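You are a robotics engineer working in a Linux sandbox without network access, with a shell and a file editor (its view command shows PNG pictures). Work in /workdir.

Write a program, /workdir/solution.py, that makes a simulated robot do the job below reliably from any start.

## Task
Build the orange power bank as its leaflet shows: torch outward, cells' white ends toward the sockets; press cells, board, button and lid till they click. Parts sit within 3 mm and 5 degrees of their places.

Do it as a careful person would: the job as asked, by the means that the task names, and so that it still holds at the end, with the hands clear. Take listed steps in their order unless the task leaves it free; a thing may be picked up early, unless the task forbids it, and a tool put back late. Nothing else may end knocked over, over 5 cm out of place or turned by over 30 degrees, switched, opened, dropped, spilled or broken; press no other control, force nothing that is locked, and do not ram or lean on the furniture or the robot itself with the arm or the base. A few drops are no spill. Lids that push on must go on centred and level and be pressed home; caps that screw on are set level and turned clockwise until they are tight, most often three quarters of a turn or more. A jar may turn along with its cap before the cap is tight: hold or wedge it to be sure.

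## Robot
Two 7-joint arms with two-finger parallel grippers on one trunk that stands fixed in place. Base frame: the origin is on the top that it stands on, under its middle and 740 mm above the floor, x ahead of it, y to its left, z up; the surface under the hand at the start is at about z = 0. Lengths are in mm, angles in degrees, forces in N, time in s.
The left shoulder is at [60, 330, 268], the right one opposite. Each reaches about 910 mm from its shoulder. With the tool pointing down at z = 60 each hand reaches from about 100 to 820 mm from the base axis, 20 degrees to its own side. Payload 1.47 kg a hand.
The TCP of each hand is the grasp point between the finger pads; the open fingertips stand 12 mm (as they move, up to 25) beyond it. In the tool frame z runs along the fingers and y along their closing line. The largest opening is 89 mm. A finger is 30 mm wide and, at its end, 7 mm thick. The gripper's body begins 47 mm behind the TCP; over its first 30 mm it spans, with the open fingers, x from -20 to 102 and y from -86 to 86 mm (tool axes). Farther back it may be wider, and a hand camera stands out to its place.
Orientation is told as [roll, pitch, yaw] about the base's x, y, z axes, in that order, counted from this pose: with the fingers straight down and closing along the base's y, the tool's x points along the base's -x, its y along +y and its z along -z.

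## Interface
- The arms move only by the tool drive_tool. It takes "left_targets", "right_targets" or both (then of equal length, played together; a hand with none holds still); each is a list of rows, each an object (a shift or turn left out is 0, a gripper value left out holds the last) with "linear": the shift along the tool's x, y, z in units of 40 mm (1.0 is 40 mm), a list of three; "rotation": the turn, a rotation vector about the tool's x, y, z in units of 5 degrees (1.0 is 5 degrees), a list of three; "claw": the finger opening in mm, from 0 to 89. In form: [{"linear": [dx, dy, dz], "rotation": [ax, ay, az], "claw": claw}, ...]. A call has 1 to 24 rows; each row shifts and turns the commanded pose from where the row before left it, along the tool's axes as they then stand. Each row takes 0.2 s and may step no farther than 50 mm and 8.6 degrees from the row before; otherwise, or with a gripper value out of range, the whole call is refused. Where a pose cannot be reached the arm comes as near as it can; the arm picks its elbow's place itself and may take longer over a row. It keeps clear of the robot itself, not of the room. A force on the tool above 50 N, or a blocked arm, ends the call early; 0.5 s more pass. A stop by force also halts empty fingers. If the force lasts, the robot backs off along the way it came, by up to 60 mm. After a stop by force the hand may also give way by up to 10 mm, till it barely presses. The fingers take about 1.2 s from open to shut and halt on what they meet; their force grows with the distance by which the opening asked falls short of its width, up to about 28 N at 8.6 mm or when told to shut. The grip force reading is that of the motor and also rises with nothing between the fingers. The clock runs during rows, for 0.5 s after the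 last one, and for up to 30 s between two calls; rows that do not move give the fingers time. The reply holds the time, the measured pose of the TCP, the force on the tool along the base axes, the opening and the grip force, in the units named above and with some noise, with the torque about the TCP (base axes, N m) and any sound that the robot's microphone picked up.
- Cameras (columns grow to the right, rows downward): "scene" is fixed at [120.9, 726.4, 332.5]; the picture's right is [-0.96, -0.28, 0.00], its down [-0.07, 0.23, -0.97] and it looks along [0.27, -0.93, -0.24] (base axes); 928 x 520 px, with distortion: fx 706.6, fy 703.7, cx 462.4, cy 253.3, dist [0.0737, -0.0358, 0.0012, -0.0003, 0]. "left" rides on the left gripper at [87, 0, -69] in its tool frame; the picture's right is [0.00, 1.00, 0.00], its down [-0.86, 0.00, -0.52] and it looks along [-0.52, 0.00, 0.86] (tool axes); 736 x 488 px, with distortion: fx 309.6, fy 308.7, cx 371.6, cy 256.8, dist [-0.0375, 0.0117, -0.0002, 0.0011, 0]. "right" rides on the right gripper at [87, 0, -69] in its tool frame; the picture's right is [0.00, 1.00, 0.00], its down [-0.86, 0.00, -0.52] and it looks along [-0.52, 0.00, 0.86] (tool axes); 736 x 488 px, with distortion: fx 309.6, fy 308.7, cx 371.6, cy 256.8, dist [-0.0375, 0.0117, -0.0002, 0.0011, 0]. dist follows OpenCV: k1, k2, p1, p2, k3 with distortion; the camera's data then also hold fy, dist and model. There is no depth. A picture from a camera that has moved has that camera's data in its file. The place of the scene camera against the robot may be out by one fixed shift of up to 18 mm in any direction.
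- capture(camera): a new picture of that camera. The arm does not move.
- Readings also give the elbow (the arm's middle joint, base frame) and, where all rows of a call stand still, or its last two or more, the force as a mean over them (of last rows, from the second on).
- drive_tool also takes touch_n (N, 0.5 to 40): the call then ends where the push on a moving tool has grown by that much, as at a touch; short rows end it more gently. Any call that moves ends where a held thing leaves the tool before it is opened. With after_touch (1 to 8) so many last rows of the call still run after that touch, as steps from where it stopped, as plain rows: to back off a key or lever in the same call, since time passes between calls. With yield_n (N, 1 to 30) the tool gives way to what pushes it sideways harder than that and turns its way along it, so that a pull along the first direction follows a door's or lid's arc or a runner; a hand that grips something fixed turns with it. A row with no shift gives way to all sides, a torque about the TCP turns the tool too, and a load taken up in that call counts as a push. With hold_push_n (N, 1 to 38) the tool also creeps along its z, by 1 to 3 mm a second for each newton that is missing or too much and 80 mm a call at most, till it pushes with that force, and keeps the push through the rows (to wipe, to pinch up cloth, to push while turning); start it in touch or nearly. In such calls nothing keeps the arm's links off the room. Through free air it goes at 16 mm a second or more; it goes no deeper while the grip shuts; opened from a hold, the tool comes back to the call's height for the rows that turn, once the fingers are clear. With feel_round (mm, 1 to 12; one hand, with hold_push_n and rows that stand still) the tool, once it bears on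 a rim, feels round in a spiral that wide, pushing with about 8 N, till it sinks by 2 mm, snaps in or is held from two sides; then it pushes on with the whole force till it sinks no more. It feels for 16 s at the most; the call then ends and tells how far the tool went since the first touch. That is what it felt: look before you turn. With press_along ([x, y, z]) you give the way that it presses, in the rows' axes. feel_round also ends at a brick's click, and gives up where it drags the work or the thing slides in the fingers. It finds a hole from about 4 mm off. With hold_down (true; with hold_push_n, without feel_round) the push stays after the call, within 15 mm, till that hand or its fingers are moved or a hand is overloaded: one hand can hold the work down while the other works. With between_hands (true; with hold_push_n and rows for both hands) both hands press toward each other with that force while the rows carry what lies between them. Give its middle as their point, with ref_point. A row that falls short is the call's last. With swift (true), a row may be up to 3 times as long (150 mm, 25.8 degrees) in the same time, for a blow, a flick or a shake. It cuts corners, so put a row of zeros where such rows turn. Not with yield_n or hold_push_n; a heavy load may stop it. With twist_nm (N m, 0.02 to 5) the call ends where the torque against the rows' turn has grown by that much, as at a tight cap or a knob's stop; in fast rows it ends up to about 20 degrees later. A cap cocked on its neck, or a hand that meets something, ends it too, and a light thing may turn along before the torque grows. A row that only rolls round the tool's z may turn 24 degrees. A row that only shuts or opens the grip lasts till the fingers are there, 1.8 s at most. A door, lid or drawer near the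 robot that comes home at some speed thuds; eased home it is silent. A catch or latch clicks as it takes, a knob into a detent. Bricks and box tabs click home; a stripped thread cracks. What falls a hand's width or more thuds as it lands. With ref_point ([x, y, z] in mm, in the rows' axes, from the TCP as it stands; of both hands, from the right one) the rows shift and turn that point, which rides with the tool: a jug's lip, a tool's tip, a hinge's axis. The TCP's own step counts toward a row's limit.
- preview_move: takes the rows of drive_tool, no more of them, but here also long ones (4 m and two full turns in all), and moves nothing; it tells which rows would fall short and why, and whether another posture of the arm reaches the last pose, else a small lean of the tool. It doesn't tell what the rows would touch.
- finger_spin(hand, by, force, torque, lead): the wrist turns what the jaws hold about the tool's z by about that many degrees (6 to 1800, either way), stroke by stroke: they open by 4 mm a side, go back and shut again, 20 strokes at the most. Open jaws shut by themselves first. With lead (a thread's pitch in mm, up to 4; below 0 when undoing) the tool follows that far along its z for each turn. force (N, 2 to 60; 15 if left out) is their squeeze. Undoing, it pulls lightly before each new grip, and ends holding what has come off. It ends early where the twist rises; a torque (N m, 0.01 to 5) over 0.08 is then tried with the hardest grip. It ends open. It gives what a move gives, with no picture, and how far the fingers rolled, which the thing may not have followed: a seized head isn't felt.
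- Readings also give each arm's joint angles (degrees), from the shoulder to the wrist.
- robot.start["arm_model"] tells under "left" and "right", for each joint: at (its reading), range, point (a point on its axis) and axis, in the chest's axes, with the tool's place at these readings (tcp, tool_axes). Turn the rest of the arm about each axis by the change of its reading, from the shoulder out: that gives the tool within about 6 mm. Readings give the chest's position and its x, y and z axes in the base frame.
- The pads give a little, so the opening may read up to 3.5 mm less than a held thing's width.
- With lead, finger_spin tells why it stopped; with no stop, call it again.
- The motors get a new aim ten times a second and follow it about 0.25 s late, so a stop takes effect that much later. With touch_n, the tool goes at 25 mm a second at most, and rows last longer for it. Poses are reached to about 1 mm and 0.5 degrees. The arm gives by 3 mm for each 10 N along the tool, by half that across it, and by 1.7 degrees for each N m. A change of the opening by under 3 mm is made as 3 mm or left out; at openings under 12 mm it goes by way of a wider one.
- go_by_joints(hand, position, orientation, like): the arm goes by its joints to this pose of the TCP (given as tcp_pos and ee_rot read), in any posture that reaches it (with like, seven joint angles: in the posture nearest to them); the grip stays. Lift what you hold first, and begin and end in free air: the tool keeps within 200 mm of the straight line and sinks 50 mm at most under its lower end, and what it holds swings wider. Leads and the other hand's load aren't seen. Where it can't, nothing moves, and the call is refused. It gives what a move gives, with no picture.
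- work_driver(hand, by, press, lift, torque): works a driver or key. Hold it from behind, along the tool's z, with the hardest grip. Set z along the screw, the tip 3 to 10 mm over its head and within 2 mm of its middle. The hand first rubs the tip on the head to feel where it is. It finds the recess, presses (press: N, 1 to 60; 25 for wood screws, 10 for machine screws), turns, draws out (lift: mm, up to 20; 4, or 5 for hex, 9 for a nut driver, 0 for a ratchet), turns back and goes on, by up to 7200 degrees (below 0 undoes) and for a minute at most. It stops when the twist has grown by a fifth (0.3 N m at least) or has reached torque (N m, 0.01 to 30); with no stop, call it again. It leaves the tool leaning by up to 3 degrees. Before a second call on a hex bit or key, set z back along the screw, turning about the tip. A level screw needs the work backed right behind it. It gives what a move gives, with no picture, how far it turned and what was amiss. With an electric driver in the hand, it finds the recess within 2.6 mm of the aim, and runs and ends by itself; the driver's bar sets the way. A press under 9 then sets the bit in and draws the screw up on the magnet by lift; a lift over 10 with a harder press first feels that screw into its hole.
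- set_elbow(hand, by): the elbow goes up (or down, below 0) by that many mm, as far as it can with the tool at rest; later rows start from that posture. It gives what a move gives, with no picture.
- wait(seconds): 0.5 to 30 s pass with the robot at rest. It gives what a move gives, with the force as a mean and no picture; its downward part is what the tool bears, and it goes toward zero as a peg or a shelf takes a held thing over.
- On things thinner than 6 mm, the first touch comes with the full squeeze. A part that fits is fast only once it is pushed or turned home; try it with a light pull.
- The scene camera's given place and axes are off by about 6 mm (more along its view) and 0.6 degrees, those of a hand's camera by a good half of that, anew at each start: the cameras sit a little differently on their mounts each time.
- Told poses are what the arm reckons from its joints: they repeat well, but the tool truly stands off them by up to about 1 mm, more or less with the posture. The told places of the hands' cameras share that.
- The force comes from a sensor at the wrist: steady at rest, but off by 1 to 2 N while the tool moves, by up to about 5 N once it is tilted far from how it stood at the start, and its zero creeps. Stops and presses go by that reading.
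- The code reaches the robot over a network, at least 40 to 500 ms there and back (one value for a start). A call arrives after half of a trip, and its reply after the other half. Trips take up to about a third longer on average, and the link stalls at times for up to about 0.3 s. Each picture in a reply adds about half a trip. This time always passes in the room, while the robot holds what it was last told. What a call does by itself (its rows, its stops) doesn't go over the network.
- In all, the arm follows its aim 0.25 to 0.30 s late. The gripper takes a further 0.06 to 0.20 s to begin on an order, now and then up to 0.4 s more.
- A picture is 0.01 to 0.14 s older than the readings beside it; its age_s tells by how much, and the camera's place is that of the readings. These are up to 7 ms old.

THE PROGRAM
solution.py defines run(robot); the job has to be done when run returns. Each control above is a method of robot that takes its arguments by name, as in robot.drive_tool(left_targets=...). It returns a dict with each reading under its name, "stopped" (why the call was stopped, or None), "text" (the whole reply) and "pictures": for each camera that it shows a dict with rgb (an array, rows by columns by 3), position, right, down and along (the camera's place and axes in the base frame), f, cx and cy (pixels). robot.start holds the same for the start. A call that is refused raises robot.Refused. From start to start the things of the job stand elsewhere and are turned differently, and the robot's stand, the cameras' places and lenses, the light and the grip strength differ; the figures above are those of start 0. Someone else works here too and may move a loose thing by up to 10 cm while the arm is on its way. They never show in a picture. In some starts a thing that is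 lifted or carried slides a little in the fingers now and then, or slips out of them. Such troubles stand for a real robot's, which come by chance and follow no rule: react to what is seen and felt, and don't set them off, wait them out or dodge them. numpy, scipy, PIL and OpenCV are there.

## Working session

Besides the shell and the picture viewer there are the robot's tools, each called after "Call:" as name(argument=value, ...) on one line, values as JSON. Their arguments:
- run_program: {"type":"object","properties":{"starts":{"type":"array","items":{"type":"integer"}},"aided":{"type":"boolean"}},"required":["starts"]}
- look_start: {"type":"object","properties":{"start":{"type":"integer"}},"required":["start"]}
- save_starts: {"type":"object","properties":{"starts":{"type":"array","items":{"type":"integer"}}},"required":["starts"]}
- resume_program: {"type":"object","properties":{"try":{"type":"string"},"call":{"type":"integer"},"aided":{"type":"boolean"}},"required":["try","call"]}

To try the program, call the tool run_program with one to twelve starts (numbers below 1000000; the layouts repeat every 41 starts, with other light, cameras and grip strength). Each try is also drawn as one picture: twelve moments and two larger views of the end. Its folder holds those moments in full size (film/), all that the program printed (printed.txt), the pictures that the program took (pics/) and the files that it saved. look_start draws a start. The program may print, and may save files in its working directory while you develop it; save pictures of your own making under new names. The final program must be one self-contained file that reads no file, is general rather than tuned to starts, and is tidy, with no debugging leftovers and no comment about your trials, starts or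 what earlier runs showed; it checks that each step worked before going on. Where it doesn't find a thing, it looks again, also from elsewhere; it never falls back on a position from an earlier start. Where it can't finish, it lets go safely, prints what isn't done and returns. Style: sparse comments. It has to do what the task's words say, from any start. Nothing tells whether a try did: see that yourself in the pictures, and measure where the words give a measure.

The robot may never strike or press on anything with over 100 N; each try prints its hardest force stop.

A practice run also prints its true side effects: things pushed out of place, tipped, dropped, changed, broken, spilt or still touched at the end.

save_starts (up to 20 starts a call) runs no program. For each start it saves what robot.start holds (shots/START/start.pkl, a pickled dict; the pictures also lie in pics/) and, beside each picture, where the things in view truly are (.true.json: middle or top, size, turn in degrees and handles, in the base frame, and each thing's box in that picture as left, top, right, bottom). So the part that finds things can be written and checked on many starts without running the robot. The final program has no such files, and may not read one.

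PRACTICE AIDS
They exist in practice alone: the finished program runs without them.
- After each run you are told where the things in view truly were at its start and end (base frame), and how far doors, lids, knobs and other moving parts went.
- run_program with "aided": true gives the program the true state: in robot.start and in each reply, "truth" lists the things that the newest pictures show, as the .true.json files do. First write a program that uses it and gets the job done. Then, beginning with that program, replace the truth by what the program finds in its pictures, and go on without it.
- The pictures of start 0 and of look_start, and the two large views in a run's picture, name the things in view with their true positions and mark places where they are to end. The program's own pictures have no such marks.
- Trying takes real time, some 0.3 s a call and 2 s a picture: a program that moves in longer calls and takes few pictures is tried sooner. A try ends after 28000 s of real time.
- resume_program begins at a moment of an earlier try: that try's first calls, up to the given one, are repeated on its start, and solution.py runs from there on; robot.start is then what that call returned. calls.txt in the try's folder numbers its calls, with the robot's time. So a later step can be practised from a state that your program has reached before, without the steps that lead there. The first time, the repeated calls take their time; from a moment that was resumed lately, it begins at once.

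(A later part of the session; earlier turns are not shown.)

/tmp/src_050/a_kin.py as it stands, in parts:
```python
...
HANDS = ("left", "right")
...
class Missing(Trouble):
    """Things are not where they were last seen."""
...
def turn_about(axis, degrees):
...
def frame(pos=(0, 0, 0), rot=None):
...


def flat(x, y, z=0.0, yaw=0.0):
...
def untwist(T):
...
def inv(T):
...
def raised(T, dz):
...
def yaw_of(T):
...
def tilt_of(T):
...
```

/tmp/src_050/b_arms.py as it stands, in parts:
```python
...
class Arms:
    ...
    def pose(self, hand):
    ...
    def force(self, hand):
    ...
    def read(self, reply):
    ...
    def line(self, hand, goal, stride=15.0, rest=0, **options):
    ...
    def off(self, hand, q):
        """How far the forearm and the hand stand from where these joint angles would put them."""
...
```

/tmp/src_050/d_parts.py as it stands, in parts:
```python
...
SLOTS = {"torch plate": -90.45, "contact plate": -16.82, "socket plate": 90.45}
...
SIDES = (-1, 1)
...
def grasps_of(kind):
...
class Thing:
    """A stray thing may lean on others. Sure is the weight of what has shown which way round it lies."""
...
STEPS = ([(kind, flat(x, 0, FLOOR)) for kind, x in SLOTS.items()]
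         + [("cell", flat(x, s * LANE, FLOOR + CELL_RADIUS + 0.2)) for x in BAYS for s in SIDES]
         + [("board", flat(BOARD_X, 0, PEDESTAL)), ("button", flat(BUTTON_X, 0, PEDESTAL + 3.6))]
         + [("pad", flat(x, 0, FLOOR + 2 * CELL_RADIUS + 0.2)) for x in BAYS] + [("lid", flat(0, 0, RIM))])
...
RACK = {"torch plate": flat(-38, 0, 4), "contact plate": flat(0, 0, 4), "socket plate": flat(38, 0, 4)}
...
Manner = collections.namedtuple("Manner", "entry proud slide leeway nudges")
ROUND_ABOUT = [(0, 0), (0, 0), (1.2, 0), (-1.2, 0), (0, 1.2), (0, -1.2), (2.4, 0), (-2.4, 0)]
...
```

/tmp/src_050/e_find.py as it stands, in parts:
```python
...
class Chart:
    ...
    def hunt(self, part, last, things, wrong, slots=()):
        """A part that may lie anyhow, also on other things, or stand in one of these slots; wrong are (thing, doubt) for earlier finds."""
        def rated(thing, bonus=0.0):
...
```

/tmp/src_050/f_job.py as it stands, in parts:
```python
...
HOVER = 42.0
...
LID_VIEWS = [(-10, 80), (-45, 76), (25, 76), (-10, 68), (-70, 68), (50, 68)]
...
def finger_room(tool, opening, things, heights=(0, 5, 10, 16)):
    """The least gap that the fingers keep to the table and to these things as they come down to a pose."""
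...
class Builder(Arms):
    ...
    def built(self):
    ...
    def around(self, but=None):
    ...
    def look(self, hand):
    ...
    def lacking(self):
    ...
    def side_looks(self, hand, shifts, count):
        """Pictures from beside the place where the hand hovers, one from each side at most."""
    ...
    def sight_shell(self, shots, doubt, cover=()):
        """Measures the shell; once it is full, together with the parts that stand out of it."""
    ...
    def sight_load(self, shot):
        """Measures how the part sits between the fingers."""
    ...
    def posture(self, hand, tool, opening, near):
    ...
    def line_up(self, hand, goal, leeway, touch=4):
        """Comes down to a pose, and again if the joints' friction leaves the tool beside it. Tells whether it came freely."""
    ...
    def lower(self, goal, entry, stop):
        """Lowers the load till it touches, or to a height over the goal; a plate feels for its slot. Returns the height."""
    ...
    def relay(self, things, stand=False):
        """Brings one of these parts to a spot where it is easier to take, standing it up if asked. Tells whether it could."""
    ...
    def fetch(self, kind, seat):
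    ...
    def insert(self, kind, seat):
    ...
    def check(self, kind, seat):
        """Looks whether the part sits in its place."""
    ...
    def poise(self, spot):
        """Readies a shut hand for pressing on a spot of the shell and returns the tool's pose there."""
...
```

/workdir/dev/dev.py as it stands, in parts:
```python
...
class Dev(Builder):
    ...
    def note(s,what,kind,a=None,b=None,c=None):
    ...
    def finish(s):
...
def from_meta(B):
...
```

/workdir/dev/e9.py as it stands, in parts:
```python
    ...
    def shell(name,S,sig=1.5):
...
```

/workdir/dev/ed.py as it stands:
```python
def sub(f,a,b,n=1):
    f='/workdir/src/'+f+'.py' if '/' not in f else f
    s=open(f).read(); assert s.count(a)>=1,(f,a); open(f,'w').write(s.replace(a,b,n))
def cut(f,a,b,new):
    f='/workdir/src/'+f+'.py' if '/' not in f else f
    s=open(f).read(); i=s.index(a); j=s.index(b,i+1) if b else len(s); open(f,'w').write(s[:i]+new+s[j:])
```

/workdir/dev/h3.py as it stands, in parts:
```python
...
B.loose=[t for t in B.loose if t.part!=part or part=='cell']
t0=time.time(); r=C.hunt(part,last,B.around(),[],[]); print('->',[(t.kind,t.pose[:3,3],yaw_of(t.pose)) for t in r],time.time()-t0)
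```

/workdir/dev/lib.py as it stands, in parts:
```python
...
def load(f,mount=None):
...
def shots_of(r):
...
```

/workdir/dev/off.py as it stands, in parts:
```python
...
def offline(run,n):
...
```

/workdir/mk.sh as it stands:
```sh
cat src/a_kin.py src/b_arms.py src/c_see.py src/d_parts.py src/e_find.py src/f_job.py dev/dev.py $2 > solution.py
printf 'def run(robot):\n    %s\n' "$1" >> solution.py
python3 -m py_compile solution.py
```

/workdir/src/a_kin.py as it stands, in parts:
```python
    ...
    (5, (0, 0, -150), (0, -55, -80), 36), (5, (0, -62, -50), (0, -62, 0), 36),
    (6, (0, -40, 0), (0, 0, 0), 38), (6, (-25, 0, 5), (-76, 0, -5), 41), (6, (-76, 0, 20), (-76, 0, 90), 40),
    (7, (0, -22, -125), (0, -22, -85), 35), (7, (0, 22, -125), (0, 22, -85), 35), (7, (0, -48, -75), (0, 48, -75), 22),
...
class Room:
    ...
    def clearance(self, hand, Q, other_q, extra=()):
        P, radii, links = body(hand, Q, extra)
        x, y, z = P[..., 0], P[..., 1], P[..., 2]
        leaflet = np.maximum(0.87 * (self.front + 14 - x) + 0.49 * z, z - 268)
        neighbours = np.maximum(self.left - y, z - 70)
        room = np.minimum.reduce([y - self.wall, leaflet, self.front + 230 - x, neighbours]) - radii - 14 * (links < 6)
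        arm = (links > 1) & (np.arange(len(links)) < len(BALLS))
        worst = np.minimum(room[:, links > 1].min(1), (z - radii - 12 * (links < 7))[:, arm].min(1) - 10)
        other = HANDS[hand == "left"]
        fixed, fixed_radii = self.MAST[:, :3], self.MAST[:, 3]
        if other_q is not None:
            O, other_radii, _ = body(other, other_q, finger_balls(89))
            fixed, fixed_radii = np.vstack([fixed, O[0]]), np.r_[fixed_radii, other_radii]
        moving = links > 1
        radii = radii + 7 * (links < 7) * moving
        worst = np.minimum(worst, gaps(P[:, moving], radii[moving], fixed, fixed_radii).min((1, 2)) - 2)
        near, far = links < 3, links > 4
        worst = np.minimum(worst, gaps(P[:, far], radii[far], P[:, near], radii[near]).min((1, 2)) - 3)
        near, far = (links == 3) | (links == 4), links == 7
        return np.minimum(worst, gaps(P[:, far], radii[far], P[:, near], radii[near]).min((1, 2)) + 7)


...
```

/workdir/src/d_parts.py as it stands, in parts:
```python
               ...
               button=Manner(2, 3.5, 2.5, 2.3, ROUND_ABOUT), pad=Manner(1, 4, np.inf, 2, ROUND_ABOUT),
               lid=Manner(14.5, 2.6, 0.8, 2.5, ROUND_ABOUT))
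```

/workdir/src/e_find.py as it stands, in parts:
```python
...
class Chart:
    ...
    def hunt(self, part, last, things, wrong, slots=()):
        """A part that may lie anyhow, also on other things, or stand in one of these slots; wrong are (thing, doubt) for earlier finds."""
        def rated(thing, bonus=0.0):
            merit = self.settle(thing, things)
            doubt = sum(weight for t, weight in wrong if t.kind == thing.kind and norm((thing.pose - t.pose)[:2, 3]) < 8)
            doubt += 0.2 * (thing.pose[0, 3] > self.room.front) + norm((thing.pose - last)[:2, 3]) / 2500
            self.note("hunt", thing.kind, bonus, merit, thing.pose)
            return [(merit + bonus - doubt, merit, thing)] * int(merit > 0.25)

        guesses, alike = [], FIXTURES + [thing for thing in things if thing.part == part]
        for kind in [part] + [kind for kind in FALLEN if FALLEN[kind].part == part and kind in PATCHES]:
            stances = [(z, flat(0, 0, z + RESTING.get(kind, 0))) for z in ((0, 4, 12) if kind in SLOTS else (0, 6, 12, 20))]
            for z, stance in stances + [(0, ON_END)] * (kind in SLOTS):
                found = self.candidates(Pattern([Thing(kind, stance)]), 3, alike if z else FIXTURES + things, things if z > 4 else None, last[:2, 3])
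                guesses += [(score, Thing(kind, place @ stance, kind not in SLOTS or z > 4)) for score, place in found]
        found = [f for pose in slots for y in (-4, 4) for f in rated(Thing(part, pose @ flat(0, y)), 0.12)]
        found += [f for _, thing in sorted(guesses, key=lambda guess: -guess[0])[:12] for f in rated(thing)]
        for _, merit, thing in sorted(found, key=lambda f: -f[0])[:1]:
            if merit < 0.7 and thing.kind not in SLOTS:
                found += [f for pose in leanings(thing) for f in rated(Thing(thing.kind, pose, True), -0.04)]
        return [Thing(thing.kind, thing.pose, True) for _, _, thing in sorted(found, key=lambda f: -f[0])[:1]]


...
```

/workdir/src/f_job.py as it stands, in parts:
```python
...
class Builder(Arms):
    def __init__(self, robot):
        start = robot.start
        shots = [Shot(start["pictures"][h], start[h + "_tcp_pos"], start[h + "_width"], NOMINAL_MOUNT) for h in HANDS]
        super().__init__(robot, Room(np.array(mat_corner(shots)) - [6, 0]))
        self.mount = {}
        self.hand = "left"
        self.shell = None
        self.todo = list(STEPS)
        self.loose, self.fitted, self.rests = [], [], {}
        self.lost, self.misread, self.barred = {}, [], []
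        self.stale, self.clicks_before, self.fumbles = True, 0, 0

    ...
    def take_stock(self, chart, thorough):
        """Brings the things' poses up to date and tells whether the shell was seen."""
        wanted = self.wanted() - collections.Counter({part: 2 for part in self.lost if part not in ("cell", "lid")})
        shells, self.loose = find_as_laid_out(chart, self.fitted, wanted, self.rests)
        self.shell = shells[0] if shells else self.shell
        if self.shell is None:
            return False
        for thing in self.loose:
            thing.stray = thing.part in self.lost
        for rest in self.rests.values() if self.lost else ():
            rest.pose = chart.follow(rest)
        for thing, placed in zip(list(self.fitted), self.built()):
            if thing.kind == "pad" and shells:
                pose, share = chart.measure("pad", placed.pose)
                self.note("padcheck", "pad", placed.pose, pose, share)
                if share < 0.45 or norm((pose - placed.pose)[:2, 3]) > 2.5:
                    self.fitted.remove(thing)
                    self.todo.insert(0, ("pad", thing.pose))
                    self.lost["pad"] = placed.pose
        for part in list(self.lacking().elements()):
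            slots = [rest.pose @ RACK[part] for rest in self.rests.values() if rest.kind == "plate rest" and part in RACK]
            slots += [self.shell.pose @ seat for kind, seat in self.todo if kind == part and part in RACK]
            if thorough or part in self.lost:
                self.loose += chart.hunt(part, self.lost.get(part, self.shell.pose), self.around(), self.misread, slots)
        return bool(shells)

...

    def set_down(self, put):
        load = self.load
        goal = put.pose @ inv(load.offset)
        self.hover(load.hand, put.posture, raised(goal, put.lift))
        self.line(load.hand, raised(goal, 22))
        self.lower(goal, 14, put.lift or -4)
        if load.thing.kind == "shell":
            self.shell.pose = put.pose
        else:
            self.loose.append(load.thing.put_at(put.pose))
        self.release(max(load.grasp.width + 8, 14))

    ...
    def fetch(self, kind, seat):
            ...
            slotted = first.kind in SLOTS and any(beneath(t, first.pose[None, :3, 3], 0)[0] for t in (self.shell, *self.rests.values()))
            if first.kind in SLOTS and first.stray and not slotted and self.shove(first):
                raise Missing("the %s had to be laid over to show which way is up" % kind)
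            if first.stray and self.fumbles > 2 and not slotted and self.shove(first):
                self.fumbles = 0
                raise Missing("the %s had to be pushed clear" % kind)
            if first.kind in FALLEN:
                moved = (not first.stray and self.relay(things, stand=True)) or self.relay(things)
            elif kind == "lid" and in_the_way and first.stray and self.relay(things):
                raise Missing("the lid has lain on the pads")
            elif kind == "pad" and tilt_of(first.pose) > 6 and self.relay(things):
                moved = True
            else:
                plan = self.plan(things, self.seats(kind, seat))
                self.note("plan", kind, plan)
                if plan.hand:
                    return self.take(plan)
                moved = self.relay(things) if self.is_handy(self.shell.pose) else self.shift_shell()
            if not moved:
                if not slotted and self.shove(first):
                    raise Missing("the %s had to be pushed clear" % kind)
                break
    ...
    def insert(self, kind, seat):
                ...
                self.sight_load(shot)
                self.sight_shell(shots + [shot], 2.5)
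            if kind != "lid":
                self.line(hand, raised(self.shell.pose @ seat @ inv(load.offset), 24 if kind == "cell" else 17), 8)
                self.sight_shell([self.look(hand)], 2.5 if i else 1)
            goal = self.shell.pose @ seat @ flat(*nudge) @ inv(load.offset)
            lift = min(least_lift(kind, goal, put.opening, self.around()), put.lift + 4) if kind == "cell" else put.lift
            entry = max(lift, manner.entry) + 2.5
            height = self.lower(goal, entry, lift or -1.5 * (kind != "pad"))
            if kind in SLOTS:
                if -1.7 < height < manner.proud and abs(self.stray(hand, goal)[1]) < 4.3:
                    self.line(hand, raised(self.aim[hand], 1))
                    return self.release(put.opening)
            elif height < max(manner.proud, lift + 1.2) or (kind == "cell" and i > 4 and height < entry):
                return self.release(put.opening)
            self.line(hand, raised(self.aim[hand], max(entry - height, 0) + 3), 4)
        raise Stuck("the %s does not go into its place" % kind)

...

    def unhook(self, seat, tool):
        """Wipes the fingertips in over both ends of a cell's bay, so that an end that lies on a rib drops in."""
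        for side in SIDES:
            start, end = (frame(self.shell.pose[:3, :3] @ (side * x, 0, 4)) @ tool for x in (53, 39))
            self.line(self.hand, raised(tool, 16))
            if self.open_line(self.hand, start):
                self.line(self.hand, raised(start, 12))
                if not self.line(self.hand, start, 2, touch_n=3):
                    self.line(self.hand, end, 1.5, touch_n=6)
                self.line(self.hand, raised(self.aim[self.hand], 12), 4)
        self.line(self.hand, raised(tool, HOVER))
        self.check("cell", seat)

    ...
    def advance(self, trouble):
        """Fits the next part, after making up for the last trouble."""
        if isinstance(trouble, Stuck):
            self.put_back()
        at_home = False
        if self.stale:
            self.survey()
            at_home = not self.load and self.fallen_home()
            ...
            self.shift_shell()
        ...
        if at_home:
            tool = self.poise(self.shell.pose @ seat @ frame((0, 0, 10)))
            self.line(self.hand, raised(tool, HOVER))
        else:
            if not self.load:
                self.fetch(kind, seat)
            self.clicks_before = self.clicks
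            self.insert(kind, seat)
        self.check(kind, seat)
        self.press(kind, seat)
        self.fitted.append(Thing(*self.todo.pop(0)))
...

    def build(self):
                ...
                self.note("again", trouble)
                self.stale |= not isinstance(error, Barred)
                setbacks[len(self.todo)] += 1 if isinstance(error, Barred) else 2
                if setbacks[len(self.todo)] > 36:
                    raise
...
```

```bash
cd /workdir; python3 - <<'E'
exec(open('/workdir/dev/ed.py').read())
sub('a_kin','(6, (0, -40, 0), (0, 0, 0), 38)','(6, (0, -40, 0), (0, 15, 0), 38)')
sub('a_kin','- radii - 14 * (links < 6)','- radii - 14 * (links < 7)')
E
cat > dev/l1.py <<'E'
def exp(robot):
    B=Dev(robot); h=from_meta(B); seat=STEPS[-1][1]; load=B.load
    def tr():
        return [(t['centre'],t['yaw']) for t in B.state.get('truth',[]) if 'shell' in t['name']]
    for dx,dy,da in [(0,0,0),(0,-.7,0),(0,.7,0),(.7,0,0),(-.7,0,0),(1.5,0,0),(-1.5,0,0),(2.2,0,0),(0,0,.5),(0,0,-.5),(0,0,1),(0,0,-1),(0,0,0)]:
        goal=B.shell.pose@seat@flat(dx,dy,0,da)@inv(load.offset)
        B.line(h,raised(goal,22),8)
        B.line_up(h,raised(goal,17),0.3); P0=B.pose(h); M0=np.array(B.state[h+'_moment']); F0=B.force(h)
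        st=B.line(h,raised(B.aim[h],-11),1.2,touch_n=4); P=B.pose(h)
        L=inv(B.shell.pose@seat)@P@load.offset; R=B.shell.pose[:3,:3]
        print((dx,dy,da),'stop' if st else 'free',untwist(L).round(1),'M',((np.array(B.state[h+'_moment'])-M0)@R).round(2),'F',((B.force(h)-F0)@R).round(1),tr())
        B.line(h,raised(B.aim[h],12),4)
    B.finish()
E
sh mk.sh 'exp(robot)' dev/l1.py; python3 dev/embed.py 048_start41 meta 608
```

```text
048_start41 calls 711 711 974.3 s go_by_joints mine 711 -> 608
```

Call:
resume_program(try="048_start41", call=608, aided=true)

```text
start 41: the program ran to its end; ended at 968 s after 88 calls; force stops 0; side effects: pb lid is still touched; picture: runs/051_start41/film.png
truly, at the start (base frame, mm): orange bank shell middle [265.0, -91.0, 6.0], turned -22.0 degrees; white torch plate middle [197.0, -272.0, 15.0], turned -84.0 degrees; blue contact plate middle [200.0, -310.0, 15.0], turned -84.0 degrees; black socket plate middle [204.0, -348.0, 15.0], turned -84.0 degrees; grey foam pad middle [414.0, -305.0, 15.0], turned -90.0 degrees; grey foam pad middle [476.0, -305.0, 15.0], turned -90.0 degrees; green battery cell middle [274.0, 172.0, 9.0], turned -159.0 degrees; green battery cell middle [124.0, -39.0, 9.0], turned 173.0 degrees; green battery cell middle [203.0, -30.0, 9.0], turned -18.0 degrees; green battery cell middle [360.0, 73.0, 9.0], turned -111.0 degrees; red power board middle [299.0, -207.0, 17.0], turned -82.0 degrees; yellow push button middle [342.0, -270.0, 7.0], turned -123.0 degrees; orange bank lid middle [449.0, -82.0, 7.0], turned -71.0 degrees; leaflet middle [615.0, -147.0, 133.0], turned -91.0 degrees; foam pad rest middle [445.0, -305.0, 7.0], turned -90.0 degrees;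 power board rest middle [299.0, -206.0, 7.0], turned -82.0 degrees
truly, at the end (base frame, mm): orange bank shell middle [266.0, -95.0, 6.0], turned -25.0 degrees; grey foam pad middle [283.0, -103.0, 23.0], turned 156.0 degrees; green battery cell middle [287.0, -93.0, 12.0], turned -25.0 degrees; green battery cell middle [278.0, -113.0, 12.0], turned -24.0 degrees; red power board middle [330.0, -125.0, 14.0], turned -24.0 degrees; yellow push button middle [323.0, -122.0, 21.0], turned -79.0 degrees; orange bank lid middle [265.0, -96.0, 42.0], turned -24.0 degrees; power board rest middle [299.0, -206.0, 7.0], turned -82.0 degrees; white cell rest middle [229.0, 46.0, 3.0], turned -105.0 degrees; grey plate rest middle [200.0, -310.0, 5.0], turned -84.0 degrees; foam pad rest middle [445.0, -305.0, 7.0], turned -90.0 degrees; leaflet middle [615.0, -147.0, 133.0], turned -91.0 degrees
(0, 0, 0) stop [ 0.5 -0.5 10.7 -0.   0.7  0.1] M [0.01 0.09 0.  ] F [0.  0.  1.1] [([265.0, -96.0, 6.0], -24.0)]
(0, -0.7, 0) free [-0.2 -0.2  6.   0.2  0.   0.1] M [ 0.01 -0.01  0.01] F [-0.   0.1  0. ] [([265.0, -96.0, 6.0], -24.0)]
(0, 0.7, 0) free [-0.6  1.2  6.3  0.2  0.   0.1] M [ 0.   -0.01  0.  ] F [-0.1 -0.1 -0.1] [([265.0, -96.0, 6.0], -24.0)]
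(0.7, 0, 0) stop [ 0.4 -0.  10.9  0.   0.4 -0. ] M [0.   0.09 0.  ] F [-0.2  0.2  1.3] [([265.0, -96.0, 6.0], -24.0)]
(-0.7, 0, 0) stop [-0.2 -0.4 11.1 -0.  -0.3 -0. ] M [ 0.03 -0.23  0.02] F [0.2 0.5 1.7] [([265.0, -96.0, 6.0], -24.0)]
(1.5, 0, 0) stop [ 1.7 -0.1 10.7 -0.1  0.5 -0.2] M [-0.02  0.09 -0.01] F [0.1 0.3 0.9] [([265.0, -96.0, 6.0], -24.0)]
(-1.5, 0, 0) stop [-0.4 -0.1 11.   0.1 -0.5 -0. ] M [-0.01 -0.12 -0.03] F [0.4 0.1 1.5] [([265.0, -96.0, 6.0], -24.0)]
(2.2, 0, 0) stop [ 2.2 -0.2 10.6  0.   0.5 -0.1] M [-0.02  0.19 -0.01] F [ 0.1 -0.1  1.8] [([265.0, -96.0, 6.0], -24.0)]
(0, 0, 0.5) free [-0.4  0.2  5.5 -0.   0.3  0.5] M [-0.01 -0.01  0.  ] F [-0.   0.1  0. ] [([265.0, -96.0, 6.0], -24.0)]
(0, 0, -0.5) free [-0.4  0.2  5.7  0.   0.3 -0.5] M [-0.02  0.01  0.01] F [ 0.1 -0.1  0.3] [([265.0, -96.0, 6.0], -24.0)]
(0, 0, 1) stop [-0.1 -0.   9.5  0.1  0.6  0.9] M [ 0.01  0.21 -0.03] F [-0.1  0.1  2.3] [([265.0, -96.0, 6.0], -24.0)]
(0, 0, -1) stop [ 0.5  0.4  9.6  0.1  0.3 -1. ] M [ 0.02 -0.02  0.01] F [-0.1  0.1  0.1] [([266.0, -95.0, 6.0], -25.0)]
(0, 0, 0) stop [ 0.2 -0.6 10.8  0.   0.5 -0.1] M [0.06 0.17 0.  ] F [ 0.  -0.1  1.7] [([266.0, -95.0, 6.0], -25.0)]
```

```bash
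cd /workdir; cat > dev/l1.py <<'E'
def exp(robot):
    B=Dev(robot); h=from_meta(B); seat=STEPS[-1][1]; load=B.load; hold=inv(load.offset)
    def tr():
        return [(t['centre'],t['yaw']) for t in B.state.get('truth',[]) if 'shell' in t['name']]
    def rep(tag):
        L=inv(B.shell.pose@seat)@B.pose(h)@load.offset; R=B.shell.pose[:3,:3]
        return '%s%s%s F%s'%(tag,'!' if B.state['stopped'] else '',untwist(L).round(1)[[0,1,2,4]],((B.force(h)-F0)@R).round(1))
    for dx,dy,da in [(0,0,0),(1,0,0),(-1,0,0),(0,1.2,0),(0,-1.2,0),(0,0,.6),(0,0,-.6),(0,0,0)]:
        def tool(shift,height,pitch): return B.shell.pose@seat@flat(dx,dy,0,da)@frame((shift-93,0,height),turn_about(1,-pitch))@frame((93,0,0))@hold
        B.line(h,tool(-2,22,3.5),8); B.line_up(h,tool(-2,15,3.5),0.7); F0=B.force(h); out=[]
        if not B.line(h,tool(-2,4.5,3.5),1.2,touch_n=4):
            out.append(rep('a'))
            B.line(h,tool(1.2,4.5,3.5),1); out.append(rep('b'))
            if not B.line(h,tool(2.5,4.5,0),1.0,touch_n=6):
                out.append(rep('c'))
                B.line(h,tool(2.2,-1.5,0),1.2,touch_n=4)
        out.append(rep('end'))
        print((dx,dy,da),*out,tr())
        B.line(h,raised(B.aim[h],16),3); B.line(h,raised(B.shell.pose@seat@hold,HOVER),8)
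        shots=B.side_looks(h,LID_VIEWS,2); shot=B.look(h); B.sight_load(shot); before=B.shell.pose; B.sight_shell(shots+[shot],2.5); hold=inv(load.offset)
        print('   moved',untwist(inv(before)@B.shell.pose).round(1)[[0,1,5]])
    B.finish()
E
sh mk.sh 'exp(robot)' dev/l1.py; python3 dev/embed.py 048_start41 meta 608
```

```text
048_start41 calls 711 711 974.3 s go_by_joints mine 711 -> 608
```

Call:
resume_program(try="048_start41", call=608, aided=true)

```text
start 41: the program ran to its end; ended at 1046 s after 166 calls; force stops 0; side effects: pb lid is still touched; picture: runs/052_start41/film.png
truly, at the start (base frame, mm): orange bank shell middle [265.0, -91.0, 6.0], turned -22.0 degrees; white torch plate middle [197.0, -272.0, 15.0], turned -84.0 degrees; blue contact plate middle [200.0, -310.0, 15.0], turned -84.0 degrees; black socket plate middle [204.0, -348.0, 15.0], turned -84.0 degrees; grey foam pad middle [414.0, -305.0, 15.0], turned -90.0 degrees; grey foam pad middle [476.0, -305.0, 15.0], turned -90.0 degrees; green battery cell middle [274.0, 172.0, 9.0], turned -159.0 degrees; green battery cell middle [124.0, -39.0, 9.0], turned 173.0 degrees; green battery cell middle [203.0, -30.0, 9.0], turned -18.0 degrees; green battery cell middle [360.0, 73.0, 9.0], turned -111.0 degrees; red power board middle [299.0, -207.0, 17.0], turned -82.0 degrees; yellow push button middle [342.0, -270.0, 7.0], turned -123.0 degrees; orange bank lid middle [449.0, -82.0, 7.0], turned -71.0 degrees; leaflet middle [615.0, -147.0, 133.0], turned -91.0 degrees; foam pad rest middle [445.0, -305.0, 7.0], turned -90.0 degrees; power board rest middle [299.0, -206.0, 7.0], turned -82.0 degrees
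truly, at the end (base frame, mm): orange bank shell middle [276.0, -101.0, 6.0], turned -25.0 degrees; grey foam pad middle [240.0, -36.0, 2.0], turned 156.0 degrees; grey foam pad middle [294.0, -109.0, 23.0], turned 155.0 degrees; green battery cell middle [298.0, -99.0, 12.0], turned -25.0 degrees; green battery cell middle [289.0, -119.0, 12.0], turned -24.0 degrees; green battery cell middle [223.0, -89.0, 12.0], turned -25.0 degrees; red power board middle [341.0, -131.0, 14.0], turned -24.0 degrees; yellow push button middle [334.0, -128.0, 21.0], turned -79.0 degrees; orange bank lid middle [274.0, -100.0, 62.0], turned -25.0 degrees; power board rest middle [299.0, -206.0, 7.0], turned -82.0 degrees; white cell rest middle [229.0, 46.0, 3.0], turned -105.0 degrees; grey plate rest middle [200.0, -310.0, 5.0], turned -84.0 degrees; foam pad rest middle [445.0, -305.0, 7.0], turned -90.0 degrees; leaflet middle [615.0, -147.0, 133.0], turned -91.0 degrees
(0, 0, 0) a[-2.4 -0.1 10.7 -3.3] F[0.  0.  0.1] b[ 0.6  0.5 10.4 -3.3] F[-0.1 -0.1  0. ] c[ 1.5  0.3  5.1 -0.1] F[ 0.  -0.1  0. ] end![ 1.7 -0.1  1.2  0. ] F[ 0.1 -0.1  0.7] [([267.0, -96.0, 6.0], -24.0)]
   moved [1.3 0.4 0. ]
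(1, 0, 0) a[-2.   0.4 10.  -3.4] F[-0.1  0.1  0.1] b[ 1.3 -0.   9.6 -3.4] F[-0.2  0.  -0.3] c[2.5 0.4 4.6 0.2] F[-0.2  0.  -0.2] end![ 2.6 -0.2  2.3  0.2] F[-0.1  0.1 -0.1] [([269.0, -97.0, 6.0], -24.0)]
   moved [ 2.3 -0.1 -0.3]
(-1, 0, 0) a[-4.   0.6 10.1 -3.2] F[ 0.  -0.1  0.2] b[-0.8 -0.2 10.1 -3.2] F[-0.1 -0.   0.1] c[0.2 0.3 4.9 0.1] F[-0.   0.1  0.1] end![0.4 0.2 1.2 0. ] F[0.  0.  1.1] [([269.0, -98.0, 6.0], -24.0)]
   moved [ 0.7  0.1 -0.2]
(0, 1.2, 0) a[-2.8  1.1 10.3 -3.5] F[ 0.  -0.3  0.2] b[-0.4  0.9  9.7 -3.5] F[0. 0. 0.] c[ 1.3  1.2  4.4 -0.1] F[ 0.  -0.1  0.1] end![ 1.3  1.4  3.2 -0.1] F[ 0.1 -0.   0.1] [([271.0, -97.0, 6.0], -24.0)]
   moved [ 1.   1.2 -0.1]
(0, -1.2, 0) a[-3.  -1.1 10.  -3.3] F[-0.   0.3  0.6] b[-0.4 -1.  10.3 -3.4] F[-0.3  0.3  0.8] c[ 2.4 -1.2  6.1 -0.1] F[0.1 0.6 3.3] end![ 2.6 -1.3  6.  -0.2] F[-0.   0.1  1.3] [([272.0, -100.0, 6.0], -24.0)]
   moved [ 2.1 -1.6 -0.1]
(0, 0, 0.6) a[-3.5  0.4  9.6 -3.2] F[-0.  -0.1  0. ] b[-0.1 -0.4  9.3 -3.2] F[-0.  -0.2  0.1] c[ 1.6 -0.2  4.1 -0. ] F[-0.2  0.1  0.3] end![1.  0.  2.  0.1] F[ 0.1 -0.3  0.6] [([273.0, -99.0, 6.0], -24.0)]
   moved [0.8 0.3 0.3]
(0, 0, -0.6) a[-2.6 -0.4 10.6 -3.4] F[ 0.2 -0.1  0.1] b[ 0.6  0.2 10.5 -3.4] F[ 0.1 -0.5  0.1] c[1.9 0.  5.2 0.2] F[ 0.3 -0.3  0. ] end![ 1.8 -0.2  2.3  0.2] F[ 0.2 -0.2  0.2] [([274.0, -100.0, 6.0], -25.0)]
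   moved [ 1.7 -0.3 -0.6]
(0, 0, 0) a[-3.1  0.1 10.  -3.5] F[ 0.   0.  -0.2] b[ 0.3  0.   9.5 -3.5] F[0.  0.1 0. ] c[ 1.9  0.4  4.5 -0.2] F[-0.6  0.3  0. ] end![2.2 0.1 0.8 0.1] F[-0.1  0.2  1. ] [([276.0, -101.0, 6.0], -25.0)]
   moved [ 2.4  0.4 -0. ]
```

```bash
cd /workdir; python3 - <<'E'
exec(open('/workdir/dev/ed.py').read())
sub('f_job','''    def set_down(self, put):''','''    def hook_on(self, goal, end):
        """Lowers the lid with one end low, draws that end up to its plate and levels it, so that the other end clears too."""
        def tool(inward, height, pitch):
            return goal @ offset @ frame((end * (93 - inward), 0, height), turn_about(1, end * pitch)) @ flat(-93 * end, 0) @ inv(offset)

        hand, offset = self.load.hand, self.load.offset
        self.line(hand, tool(-2, 22, 3.5), 8)
        if self.line_up(hand, tool(-2, 15, 3.5), (0.8, 0.4)):
            goal = self.aim[hand] @ inv(tool(-2, 15, 3.5)) @ goal
            if not (self.line(hand, tool(-2, 4.5, 3.5), 1.2, touch_n=4) or self.line(hand, tool(1.2, 4.5, 3.5), 1)):
                self.shell.pose = self.shell.pose @ flat(-1.6 * end, 0)
                if not self.line(hand, tool(2.5, 4.5, 0), 1, touch_n=6):
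                    self.line(hand, tool(1.4, -1.5, 0), 1.2, touch_n=4)
        self.note("down", "lid", goal, self.pose(hand), end)
        return self.pose(hand)[2, 3] - goal[2, 3]

    def set_down(self, put):''')
sub('f_job','''            height = self.lower(goal, entry, lift or -1.5 * (kind != "pad"))
''','''            height = self.hook_on(goal, SIDES[i % 2]) if kind == "lid" else self.lower(goal, entry, lift or -1.5 * (kind != "pad"))
''')
sub('d_parts','lid=Manner(14.5, 2.6, 0.8, 2.5, ROUND_ABOUT))','lid=Manner(14.5, 2.8, 0.8, 3, [(0, 0), (0, 0), (0, 0.6), (0, -0.6)]))')
cut('f_job','''        for thing, placed in zip(list(self.fitted), self.built()):
            if thing.kind == "pad" and shells:''','''        for part in list(self.lacking().elements()):''','')
sub('f_job','''            elif kind == "lid" and in_the_way and first.stray and self.relay(things):
                raise Missing("the lid has lain on the pads")
            elif kind == "pad" and tilt_of(first.pose) > 6 and self.relay(things):
                moved = True
            else:
''','''            elif (kind == "lid" and in_the_way or kind == "pad" and tilt_of(first.pose) > 6) and self.relay(things):
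                moved = True
            else:
                if kind == "lid" and self.pads_in_doubt and not in_the_way:
                    self.check_pads()
''')
sub('f_job','''    def unhook(self, seat, tool):''','''    def check_again(self, kind, seat):
        tool = self.poise(self.shell.pose @ seat @ frame((0, 0, 10)))
        self.line(self.hand, raised(tool, HOVER))
        self.check(kind, seat)

    def check_pads(self):
        """The pads lie loose, so a lid that came down badly may have shifted them."""
        for pad in [thing for thing in self.fitted if thing.kind == "pad"]:
            self.fitted.remove(pad)
            self.todo.insert(0, ("pad", pad.pose))
            self.check_again(*self.todo[0])
            self.fitted.append(Thing(*self.todo.pop(0)))
        self.pads_in_doubt = False

    def unhook(self, seat, tool):''')
sub('f_job','''            tool = self.poise(self.shell.pose @ seat @ frame((0, 0, 10)))
            self.line(self.hand, raised(tool, HOVER))
        else:
            if not self.load:
                self.fetch(kind, seat)
            self.clicks_before = self.clicks
            self.insert(kind, seat)
        self.check(kind, seat)
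''','''            self.check_again(kind, seat)
        else:
            if not self.load:
                self.fetch(kind, seat)
            self.clicks_before = self.clicks
            self.insert(kind, seat)
            self.check(kind, seat)
''')
sub('f_job','''        self.stale, self.clicks_before, self.fumbles = True, 0, 0''','''        self.stale, self.pads_in_doubt = True, False
        self.clicks_before, self.fumbles = 0, 0''')
sub('f_job','''                self.stale |= not isinstance(error, Barred)
''','''                self.stale |= not isinstance(error, Barred)
                self.pads_in_doubt |= self.todo[0][0] == "lid"
''')
E
grep -n "STEP 11" -A0 runs/050_start9/log.txt; grep -E "^>>" runs/050_start9/log.txt | sed -n '/STEP 11/,$p' | cut -c1-140 | head -70 | grep -v -E "load|shell" | head -40
```

```text
851:>> #626 ==== STEP 11 lid real 806s
>> #626 ==== STEP 11 lid real 806s
>> #626 plan lid left cost 41 price 0 [ 387.84 -118.99] lift 0.0
>> #637 sight lid [-0.05  0.36 -1.01 -0.   -0.    0.01] 0.99 | true-fit [ 0.8 -0.   1.1] -0 tilt 0
>> #637 way lid 2.08 [np.float64(-0.34)]
>> #640 shut lid [ 0.1   0.6  -0.37  0.    0.1  -0.08] (46.4, 23.7, array([ 0.3, -0.7, -0.2])) 
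>> #644 DROP lid way 1.00 [ 145. -117.   80.] ([146.0, -115.0, 25.0], 15)
>> #644 again the lid slipped out of the fingers
>> #662 stock 5 0 {}
>> #676 stock 9 0 {}
>> #676 plan relay left cost 37 price 18 [ 144.2 -116.6] lift 0.0
>> #692 sight lid [-0.18 -0.29 -0.08  0.71 -0.37 -0.05] 0.94 | true-fit [ 1.5  1.5 -5.4] 0 tilt 15
>> #692 way lid 1.99 [np.float64(-0.25)]
>> #695 shut lid [ 0.13 -0.25 -0.17  0.25  0.11  0.06] (46.8, 22.8, array([ 0.3, -1.1,  0. ])) 
>> #702 down lid [-0.41 -0.37  0.92 -0.37 -0.3   0.14] -4 
>> #705 again the lid has lain on the pads
>> #722 padcheck pad [-0.03  0.15  0.08 -0.   -0.    0.01] 0.89 
>> #722 padcheck pad [ 0.39 -1.02  0.07 -0.    0.    0.21] 0.89 
>> #722 stock 5 1 {}
>> #722 plan lid left cost 42 price 0 [274.32 -95.55] lift 0.0
>> #737 sight lid [-0.44  0.09 -0.79  0.21 -0.24 -0.22] 0.94 | true-fit [ 0.3 -0.2  0.9] 0 tilt 0
>> #737 way lid 2.03 [np.float64(-0.28)]
>> #740 shut lid [-0.41  0.11 -0.83 -0.09  0.04  0.07] (46.4, 27.0, array([ 0.2, -0.1, -0.5])) 
>> #759 down lid [ 0.18  0.25 -9.53 -0.   -0.3  -0.09] -1.5 
>> #777 down lid [ 0.38 -0.11 -9.01 -0.   -0.2  -0.05] -1.5 
>> #793 down lid [ 0.41 -0.32 -8.99  0.   -0.2   0.1 ] -1.5 
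>> #809 down lid [  0.22   0.39 -11.34  -0.1   -0.6    0.12] -1.5 
>> #827 down lid [ 0.13  0.2  -6.88  0.1   0.1   0.17] -1.5 
>> #841 slid lid
>> #847 down lid [ 0.18  0.36 -7.38 -0.   -0.13  0.18] -1.5 
>> #867 down lid [  0.7    0.83 -10.89  -0.2    0.37   0.03] -1.5 
>> #885 down lid [  0.09  -0.06 -12.12  -0.2   -0.13   0.04] -1.5 
>> #886 again the lid does not go into its place
>> #892 down lid [ 0.51  0.66  0.37 -0.1  -0.13  0.04] -4 
>> #913 padcheck pad [-0.21 -0.25  0.08 -0.   -0.   -0.26] 0.89 
>> #913 padcheck pad [ 6.07  2.99  0.04 -0.    0.   -0.81] 0.36 
>> #913 stock 5 1 {}
>> #913 plan pad left cost 86 price 0 [ 171.45 -283.72] lift 0.0
>> #929 sight pad [-3.95  0.15  0.87 -4.89  1.27 -0.17] 0.28 | true-fit [ 22.3 144.3   3.6] 74 tilt 0
>> #929 again the pad is not where it was
>> #964 padcheck pad [ 0.17 -0.11  0.09  0.    0.   -0.26] 0.93 
```

```bash
cd /workdir; python3 - <<'E'
exec(open('/workdir/dev/lib.py').read())
M=pickle.load(open('runs/050_start9/meta.pkl','rb'))
ks=[k for k in M if 886<k<=913]; print(ks)
print([(t['name'][:14],t['centre'],t['yaw'],t['tilt']) for t in M[ks[1]]['truth'] if any(w in t['name'] for w in('pad','shell'))])
E
python3 dev/h3.py 050_start9 pad 893 913 128 -108; python3 dev/s.py 050_start9 1 - 899r 902r 906r 913r
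```

```text
[900, 903, 906, 910, 913]
[('orange bank sh', [146.0, -119.0, 6.0], 153.0, 0), ('grey foam pad', [193.0, -143.0, 23.0], 153.0, 0), ('grey foam pad', [129.0, -96.0, 23.0], 155.0, 14)]
pad 0.00 0.11 [ 177.49 -271.71   -0.64] tilt 3
pad 0.00 0.23 [ 32.79 -55.57   4.54] tilt 13
pad 0.00 0.14 [ 46.58 -50.79  19.63] tilt 5
pad 0.00 0.20 [ 41.55 -50.48  16.78] tilt 8
pad 0.00 0.10 [ 177.49 -271.7    -0.63] tilt 3
pad 0.00 0.41 [ 171.45 -283.72   15.74] tilt 14
pad 0.00 0.23 [ 139.94 -310.62    3.59] tilt 17
pad 0.00 0.30 [ 151.63 -309.17   10.99] tilt 8
pad 0.00 0.20 [ 42.5  -49.59   2.6 ] tilt 2
pad 0.00 0.15 [ 82.13 260.72  23.68] tilt 13
pad 0.00 0.37 [ 369.35 -450.13    4.52] tilt 6
pad 0.00 0.33 [ 410.82 -449.87    5.43] tilt 7
pad -0.04 0.36 [ 170.5  -284.92   14.93] tilt 17
pad -0.04 0.38 [ 173.04 -283.32   14.84] tilt 19
pad -0.04 0.27 [ 168.45 -272.55   22.15] tilt 40
pad -0.04 0.37 [ 171.84 -289.86   14.2 ] tilt 27
-> [('pad', array([ 171.45, -283.72,   15.74]), np.float64(79.41702974717415))] 8.767393827438354
```

View /workdir/pics/t.png

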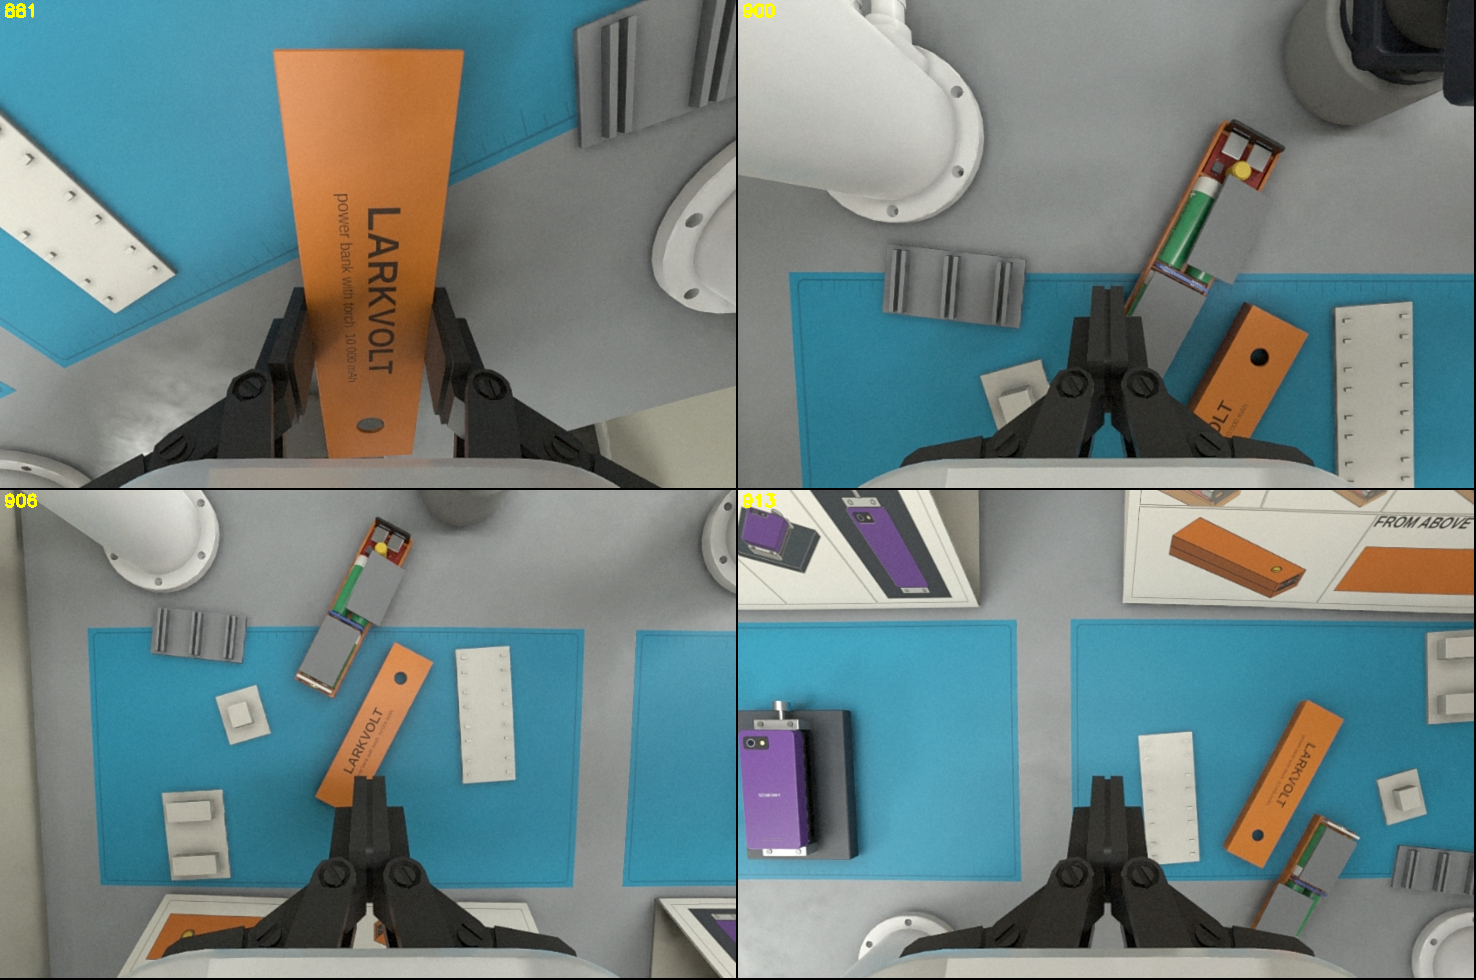

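```bash
cd /workdir; python3 - <<'E'
exec(open('/workdir/dev/ed.py').read())
sub('f_job','''            slots = [rest.pose @ RACK[part] for rest in self.rests.values() if rest.kind == "plate rest" and part in RACK]
            slots += [self.shell.pose @ seat for kind, seat in self.todo if kind == part and part in RACK]
''','''            seats = [self.shell.pose @ seat for kind, seat in self.todo if kind == part]
            slots = [seat @ flat(0, y) for seat in seats for y in (-12, 0, 12) if part == "pad"]
            if part in RACK:
                slots = seats + [rest.pose @ RACK[part] for rest in self.rests.values() if rest.kind == "plate rest"]
''')
sub('e_find','''rated(Thing(part, pose @ flat(0, y)), 0.12)]''','''rated(Thing(part, pose @ flat(0, y), part not in SLOTS), 0.12)]''')
sub('e_find','or stand in one of these slots;','or be at one of these slots;')
sub('dev/h3.py',"r=C.hunt(part,last,B.around(),[],[])","B.fitted=B.fitted[:int(sys.argv[7])] if len(sys.argv)>7 else B.fitted; r=C.hunt(part,last,B.around(),[],[B.shell.pose@s@flat(0,y) for k,s in STEPS[len(B.fitted):] if k==part=='pad' for y in (-12,0,12)])")
E
python3 dev/h3.py 050_start9 pad 893 913 128 -108 10 | head -8;python3 dev/h3.py 050_start9 pad 893 913 128 -108 10 | tail -1;  grep -E "^>>" runs/050_start3/log.txt | sed -n '/DROP board/,$p' | cut -c1-150 | head -24
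```

```text
pad 0.12 0.44 [128.09 -95.8   21.25] tilt 13
pad 0.12 0.44 [128.1  -95.8   21.25] tilt 13
pad 0.12 0.30 [127.11 -96.87  19.87] tilt 1
pad 0.12 0.11 [ 128.65 -113.9    21.33] tilt 4
pad 0.12 0.12 [ 128.65 -113.88   21.33] tilt 4
pad 0.12 0.07 [ 124.9  -121.18   22.68] tilt 5
pad 0.00 0.11 [ 177.49 -271.71   -0.64] tilt 3
pad 0.00 0.23 [ 32.79 -55.57   4.54] tilt 13
-> [('pad', array([128.1 , -95.8 ,  21.25]), np.float64(155.2496343407018))] 11.349323749542236
>> #488 DROP board pick [ 296. -540.   78.] ([320.0, -550.0, 12.0], 23)
>> #488 again the board slipped out of the fingers
>> #509 stock 6 1 {}
>> #509 plan board none
>> #509 plan relay none
>> #509 plan relay none
>> #509 plan relay none
>> #509 again the board cannot be brought to its place
>> #529 stock 6 1 {}
>> #529 plan board none
>> #529 plan relay none
>> #529 plan relay none
>> #529 plan relay none
>> #529 again the board cannot be brought to its place
>> #549 stock 6 1 {}
>> #549 plan board none
>> #549 plan relay none
>> #549 plan relay none
>> #549 plan relay none
>> #549 again the board cannot be brought to its place
>> #569 stock 6 1 {}
>> #569 plan board none
>> #569 plan relay none
>> #569 plan relay none
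```

```bash
cd /workdir; python3 dev/s.py 050_start3 2 220,100,520,330 494r 498r; cat > /tmp/b.py <<'E'
exec(open('/workdir/dev/off.py').read())
S=shots_of('050_start3'); print([n for n in S if 488<n<530])
B=offline('050_start3',520)
for t in B.around(): 
    if 'board' in t.kind: print(t.kind,t.pose[:3,3],yaw_of(t.pose),tilt_of(t.pose),t.pose[:3,2])
print([(t['name'],t['centre'],t['yaw'],t['tilt']) for t in S[max(n for n in S if n<500)][1]['truth'] if 'board' in t['name']])
b=[t for t in B.loose if t.part=='board'][0]; b.stray=True
things=B.around(b)
for g in grasps_of(b.kind):
    tool=b.pose@g.pose
    print('%.0f'%g.price,tool[:3,2].round(1),[round(finger_room(tool,w,things),1) for w in (g.width,g.width+6,g.width+12)],[round(B.posture(h,tool,g.width+6,None)[0]) if np.isfinite(B.posture(h,tool,g.width+6,None)[0]) else '-' for h in HANDS])
E
python3 /tmp/b.py
```

```text
[493, 496, 499, 502, 506, 509, 513, 516, 519, 522, 526, 529]
board [ 317.7  -550.      7.94] -87.99218566461147 21.622150284527066 [ 0.37 -0.03  0.93]
board rest [ 294.15 -538.51   -0.05] -93.24547596349163 0.001000223429012713 [0. 0. 1.]
[('red power board', [320.0, -550.0, 12.0], -88.0, 23), ('power board rest', [295.0, -539.0, 7.0], -93.0, 0)]
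0 [-0.4  0.  -0.9] [np.float64(-1.8), np.float64(-3.1), np.float64(-3.7)] ['-', 3]
14 [-0.4 -0.1 -0.9] [np.float64(-1.3), np.float64(-1.7), np.float64(-2.2)] ['-', 4]
14 [-0.4  0.2 -0.9] [np.float64(-1.7), np.float64(-2.4), np.float64(-3.0)] ['-', 1]
0 [-0.4  0.  -0.9] [np.float64(-1.7), np.float64(-3.2), np.float64(-3.7)] ['-', 3]
14 [-0.4  0.2 -0.9] [np.float64(-1.7), np.float64(-2.6), np.float64(-3.1)] ['-', 1]
14 [-0.4 -0.1 -0.9] [np.float64(-1.5), np.float64(-1.5), np.float64(-1.9)] ['-', 4]
20 [-0.4  0.  -0.9] [np.float64(-1.5), np.float64(-1.5), np.float64(-1.8)] ['-', 3]
20 [-0.4  0.  -0.9] [np.float64(-1.5), np.float64(-1.8), np.float64(-2.4)] ['-', 3]
20 [-0.4  0.  -0.9] [np.float64(-1.5), np.float64(-2.2), np.float64(-2.7)] ['-', 3]
20 [-0.4  0.  -0.9] [np.float64(-1.5), np.float64(-1.5), np.float64(-1.9)] ['-', 3]
20 [-0.4  0.  -0.9] [np.float64(-1.5), np.float64(-1.9), np.float64(-2.4)] ['-', 3]
20 [-0.4  0.  -0.9] [np.float64(-1.5), np.float64(-2.2), np.float64(-2.8)] ['-', 3]
36 [-0.3 -0.3 -0.9] [np.float64(-1.5), np.float64(-2.6), np.float64(-3.2)] ['-', 4]
36 [-0.4  0.4 -0.9] [np.float64(-1.8), np.float64(-2.5), np.float64(-3.1)] ['-', 5]
73 [-0.3 -0.5 -0.8] [np.float64(-1.6), np.float64(-2.7), np.float64(-3.3)] ['-', 21]
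73 [-0.3  0.6 -0.8] [np.float64(-1.8), np.float64(-2.5), np.float64(-3.2)] ['-', '-']
36 [-0.4  0.4 -0.9] [np.float64(-1.7), np.float64(-2.7), np.float64(-3.3)] ['-', 6]
36 [-0.3 -0.3 -0.9] [np.float64(-1.4), np.float64(-2.2), np.float64(-2.8)] ['-', 4]
73 [-0.3  0.6 -0.8] [np.float64(-1.9), np.float64(-2.9), np.float64(-3.5)] ['-', '-']
73 [-0.3 -0.5 -0.8] [np.float64(-1.5), np.float64(-2.3), np.float64(-2.9)] ['-', 7]
```

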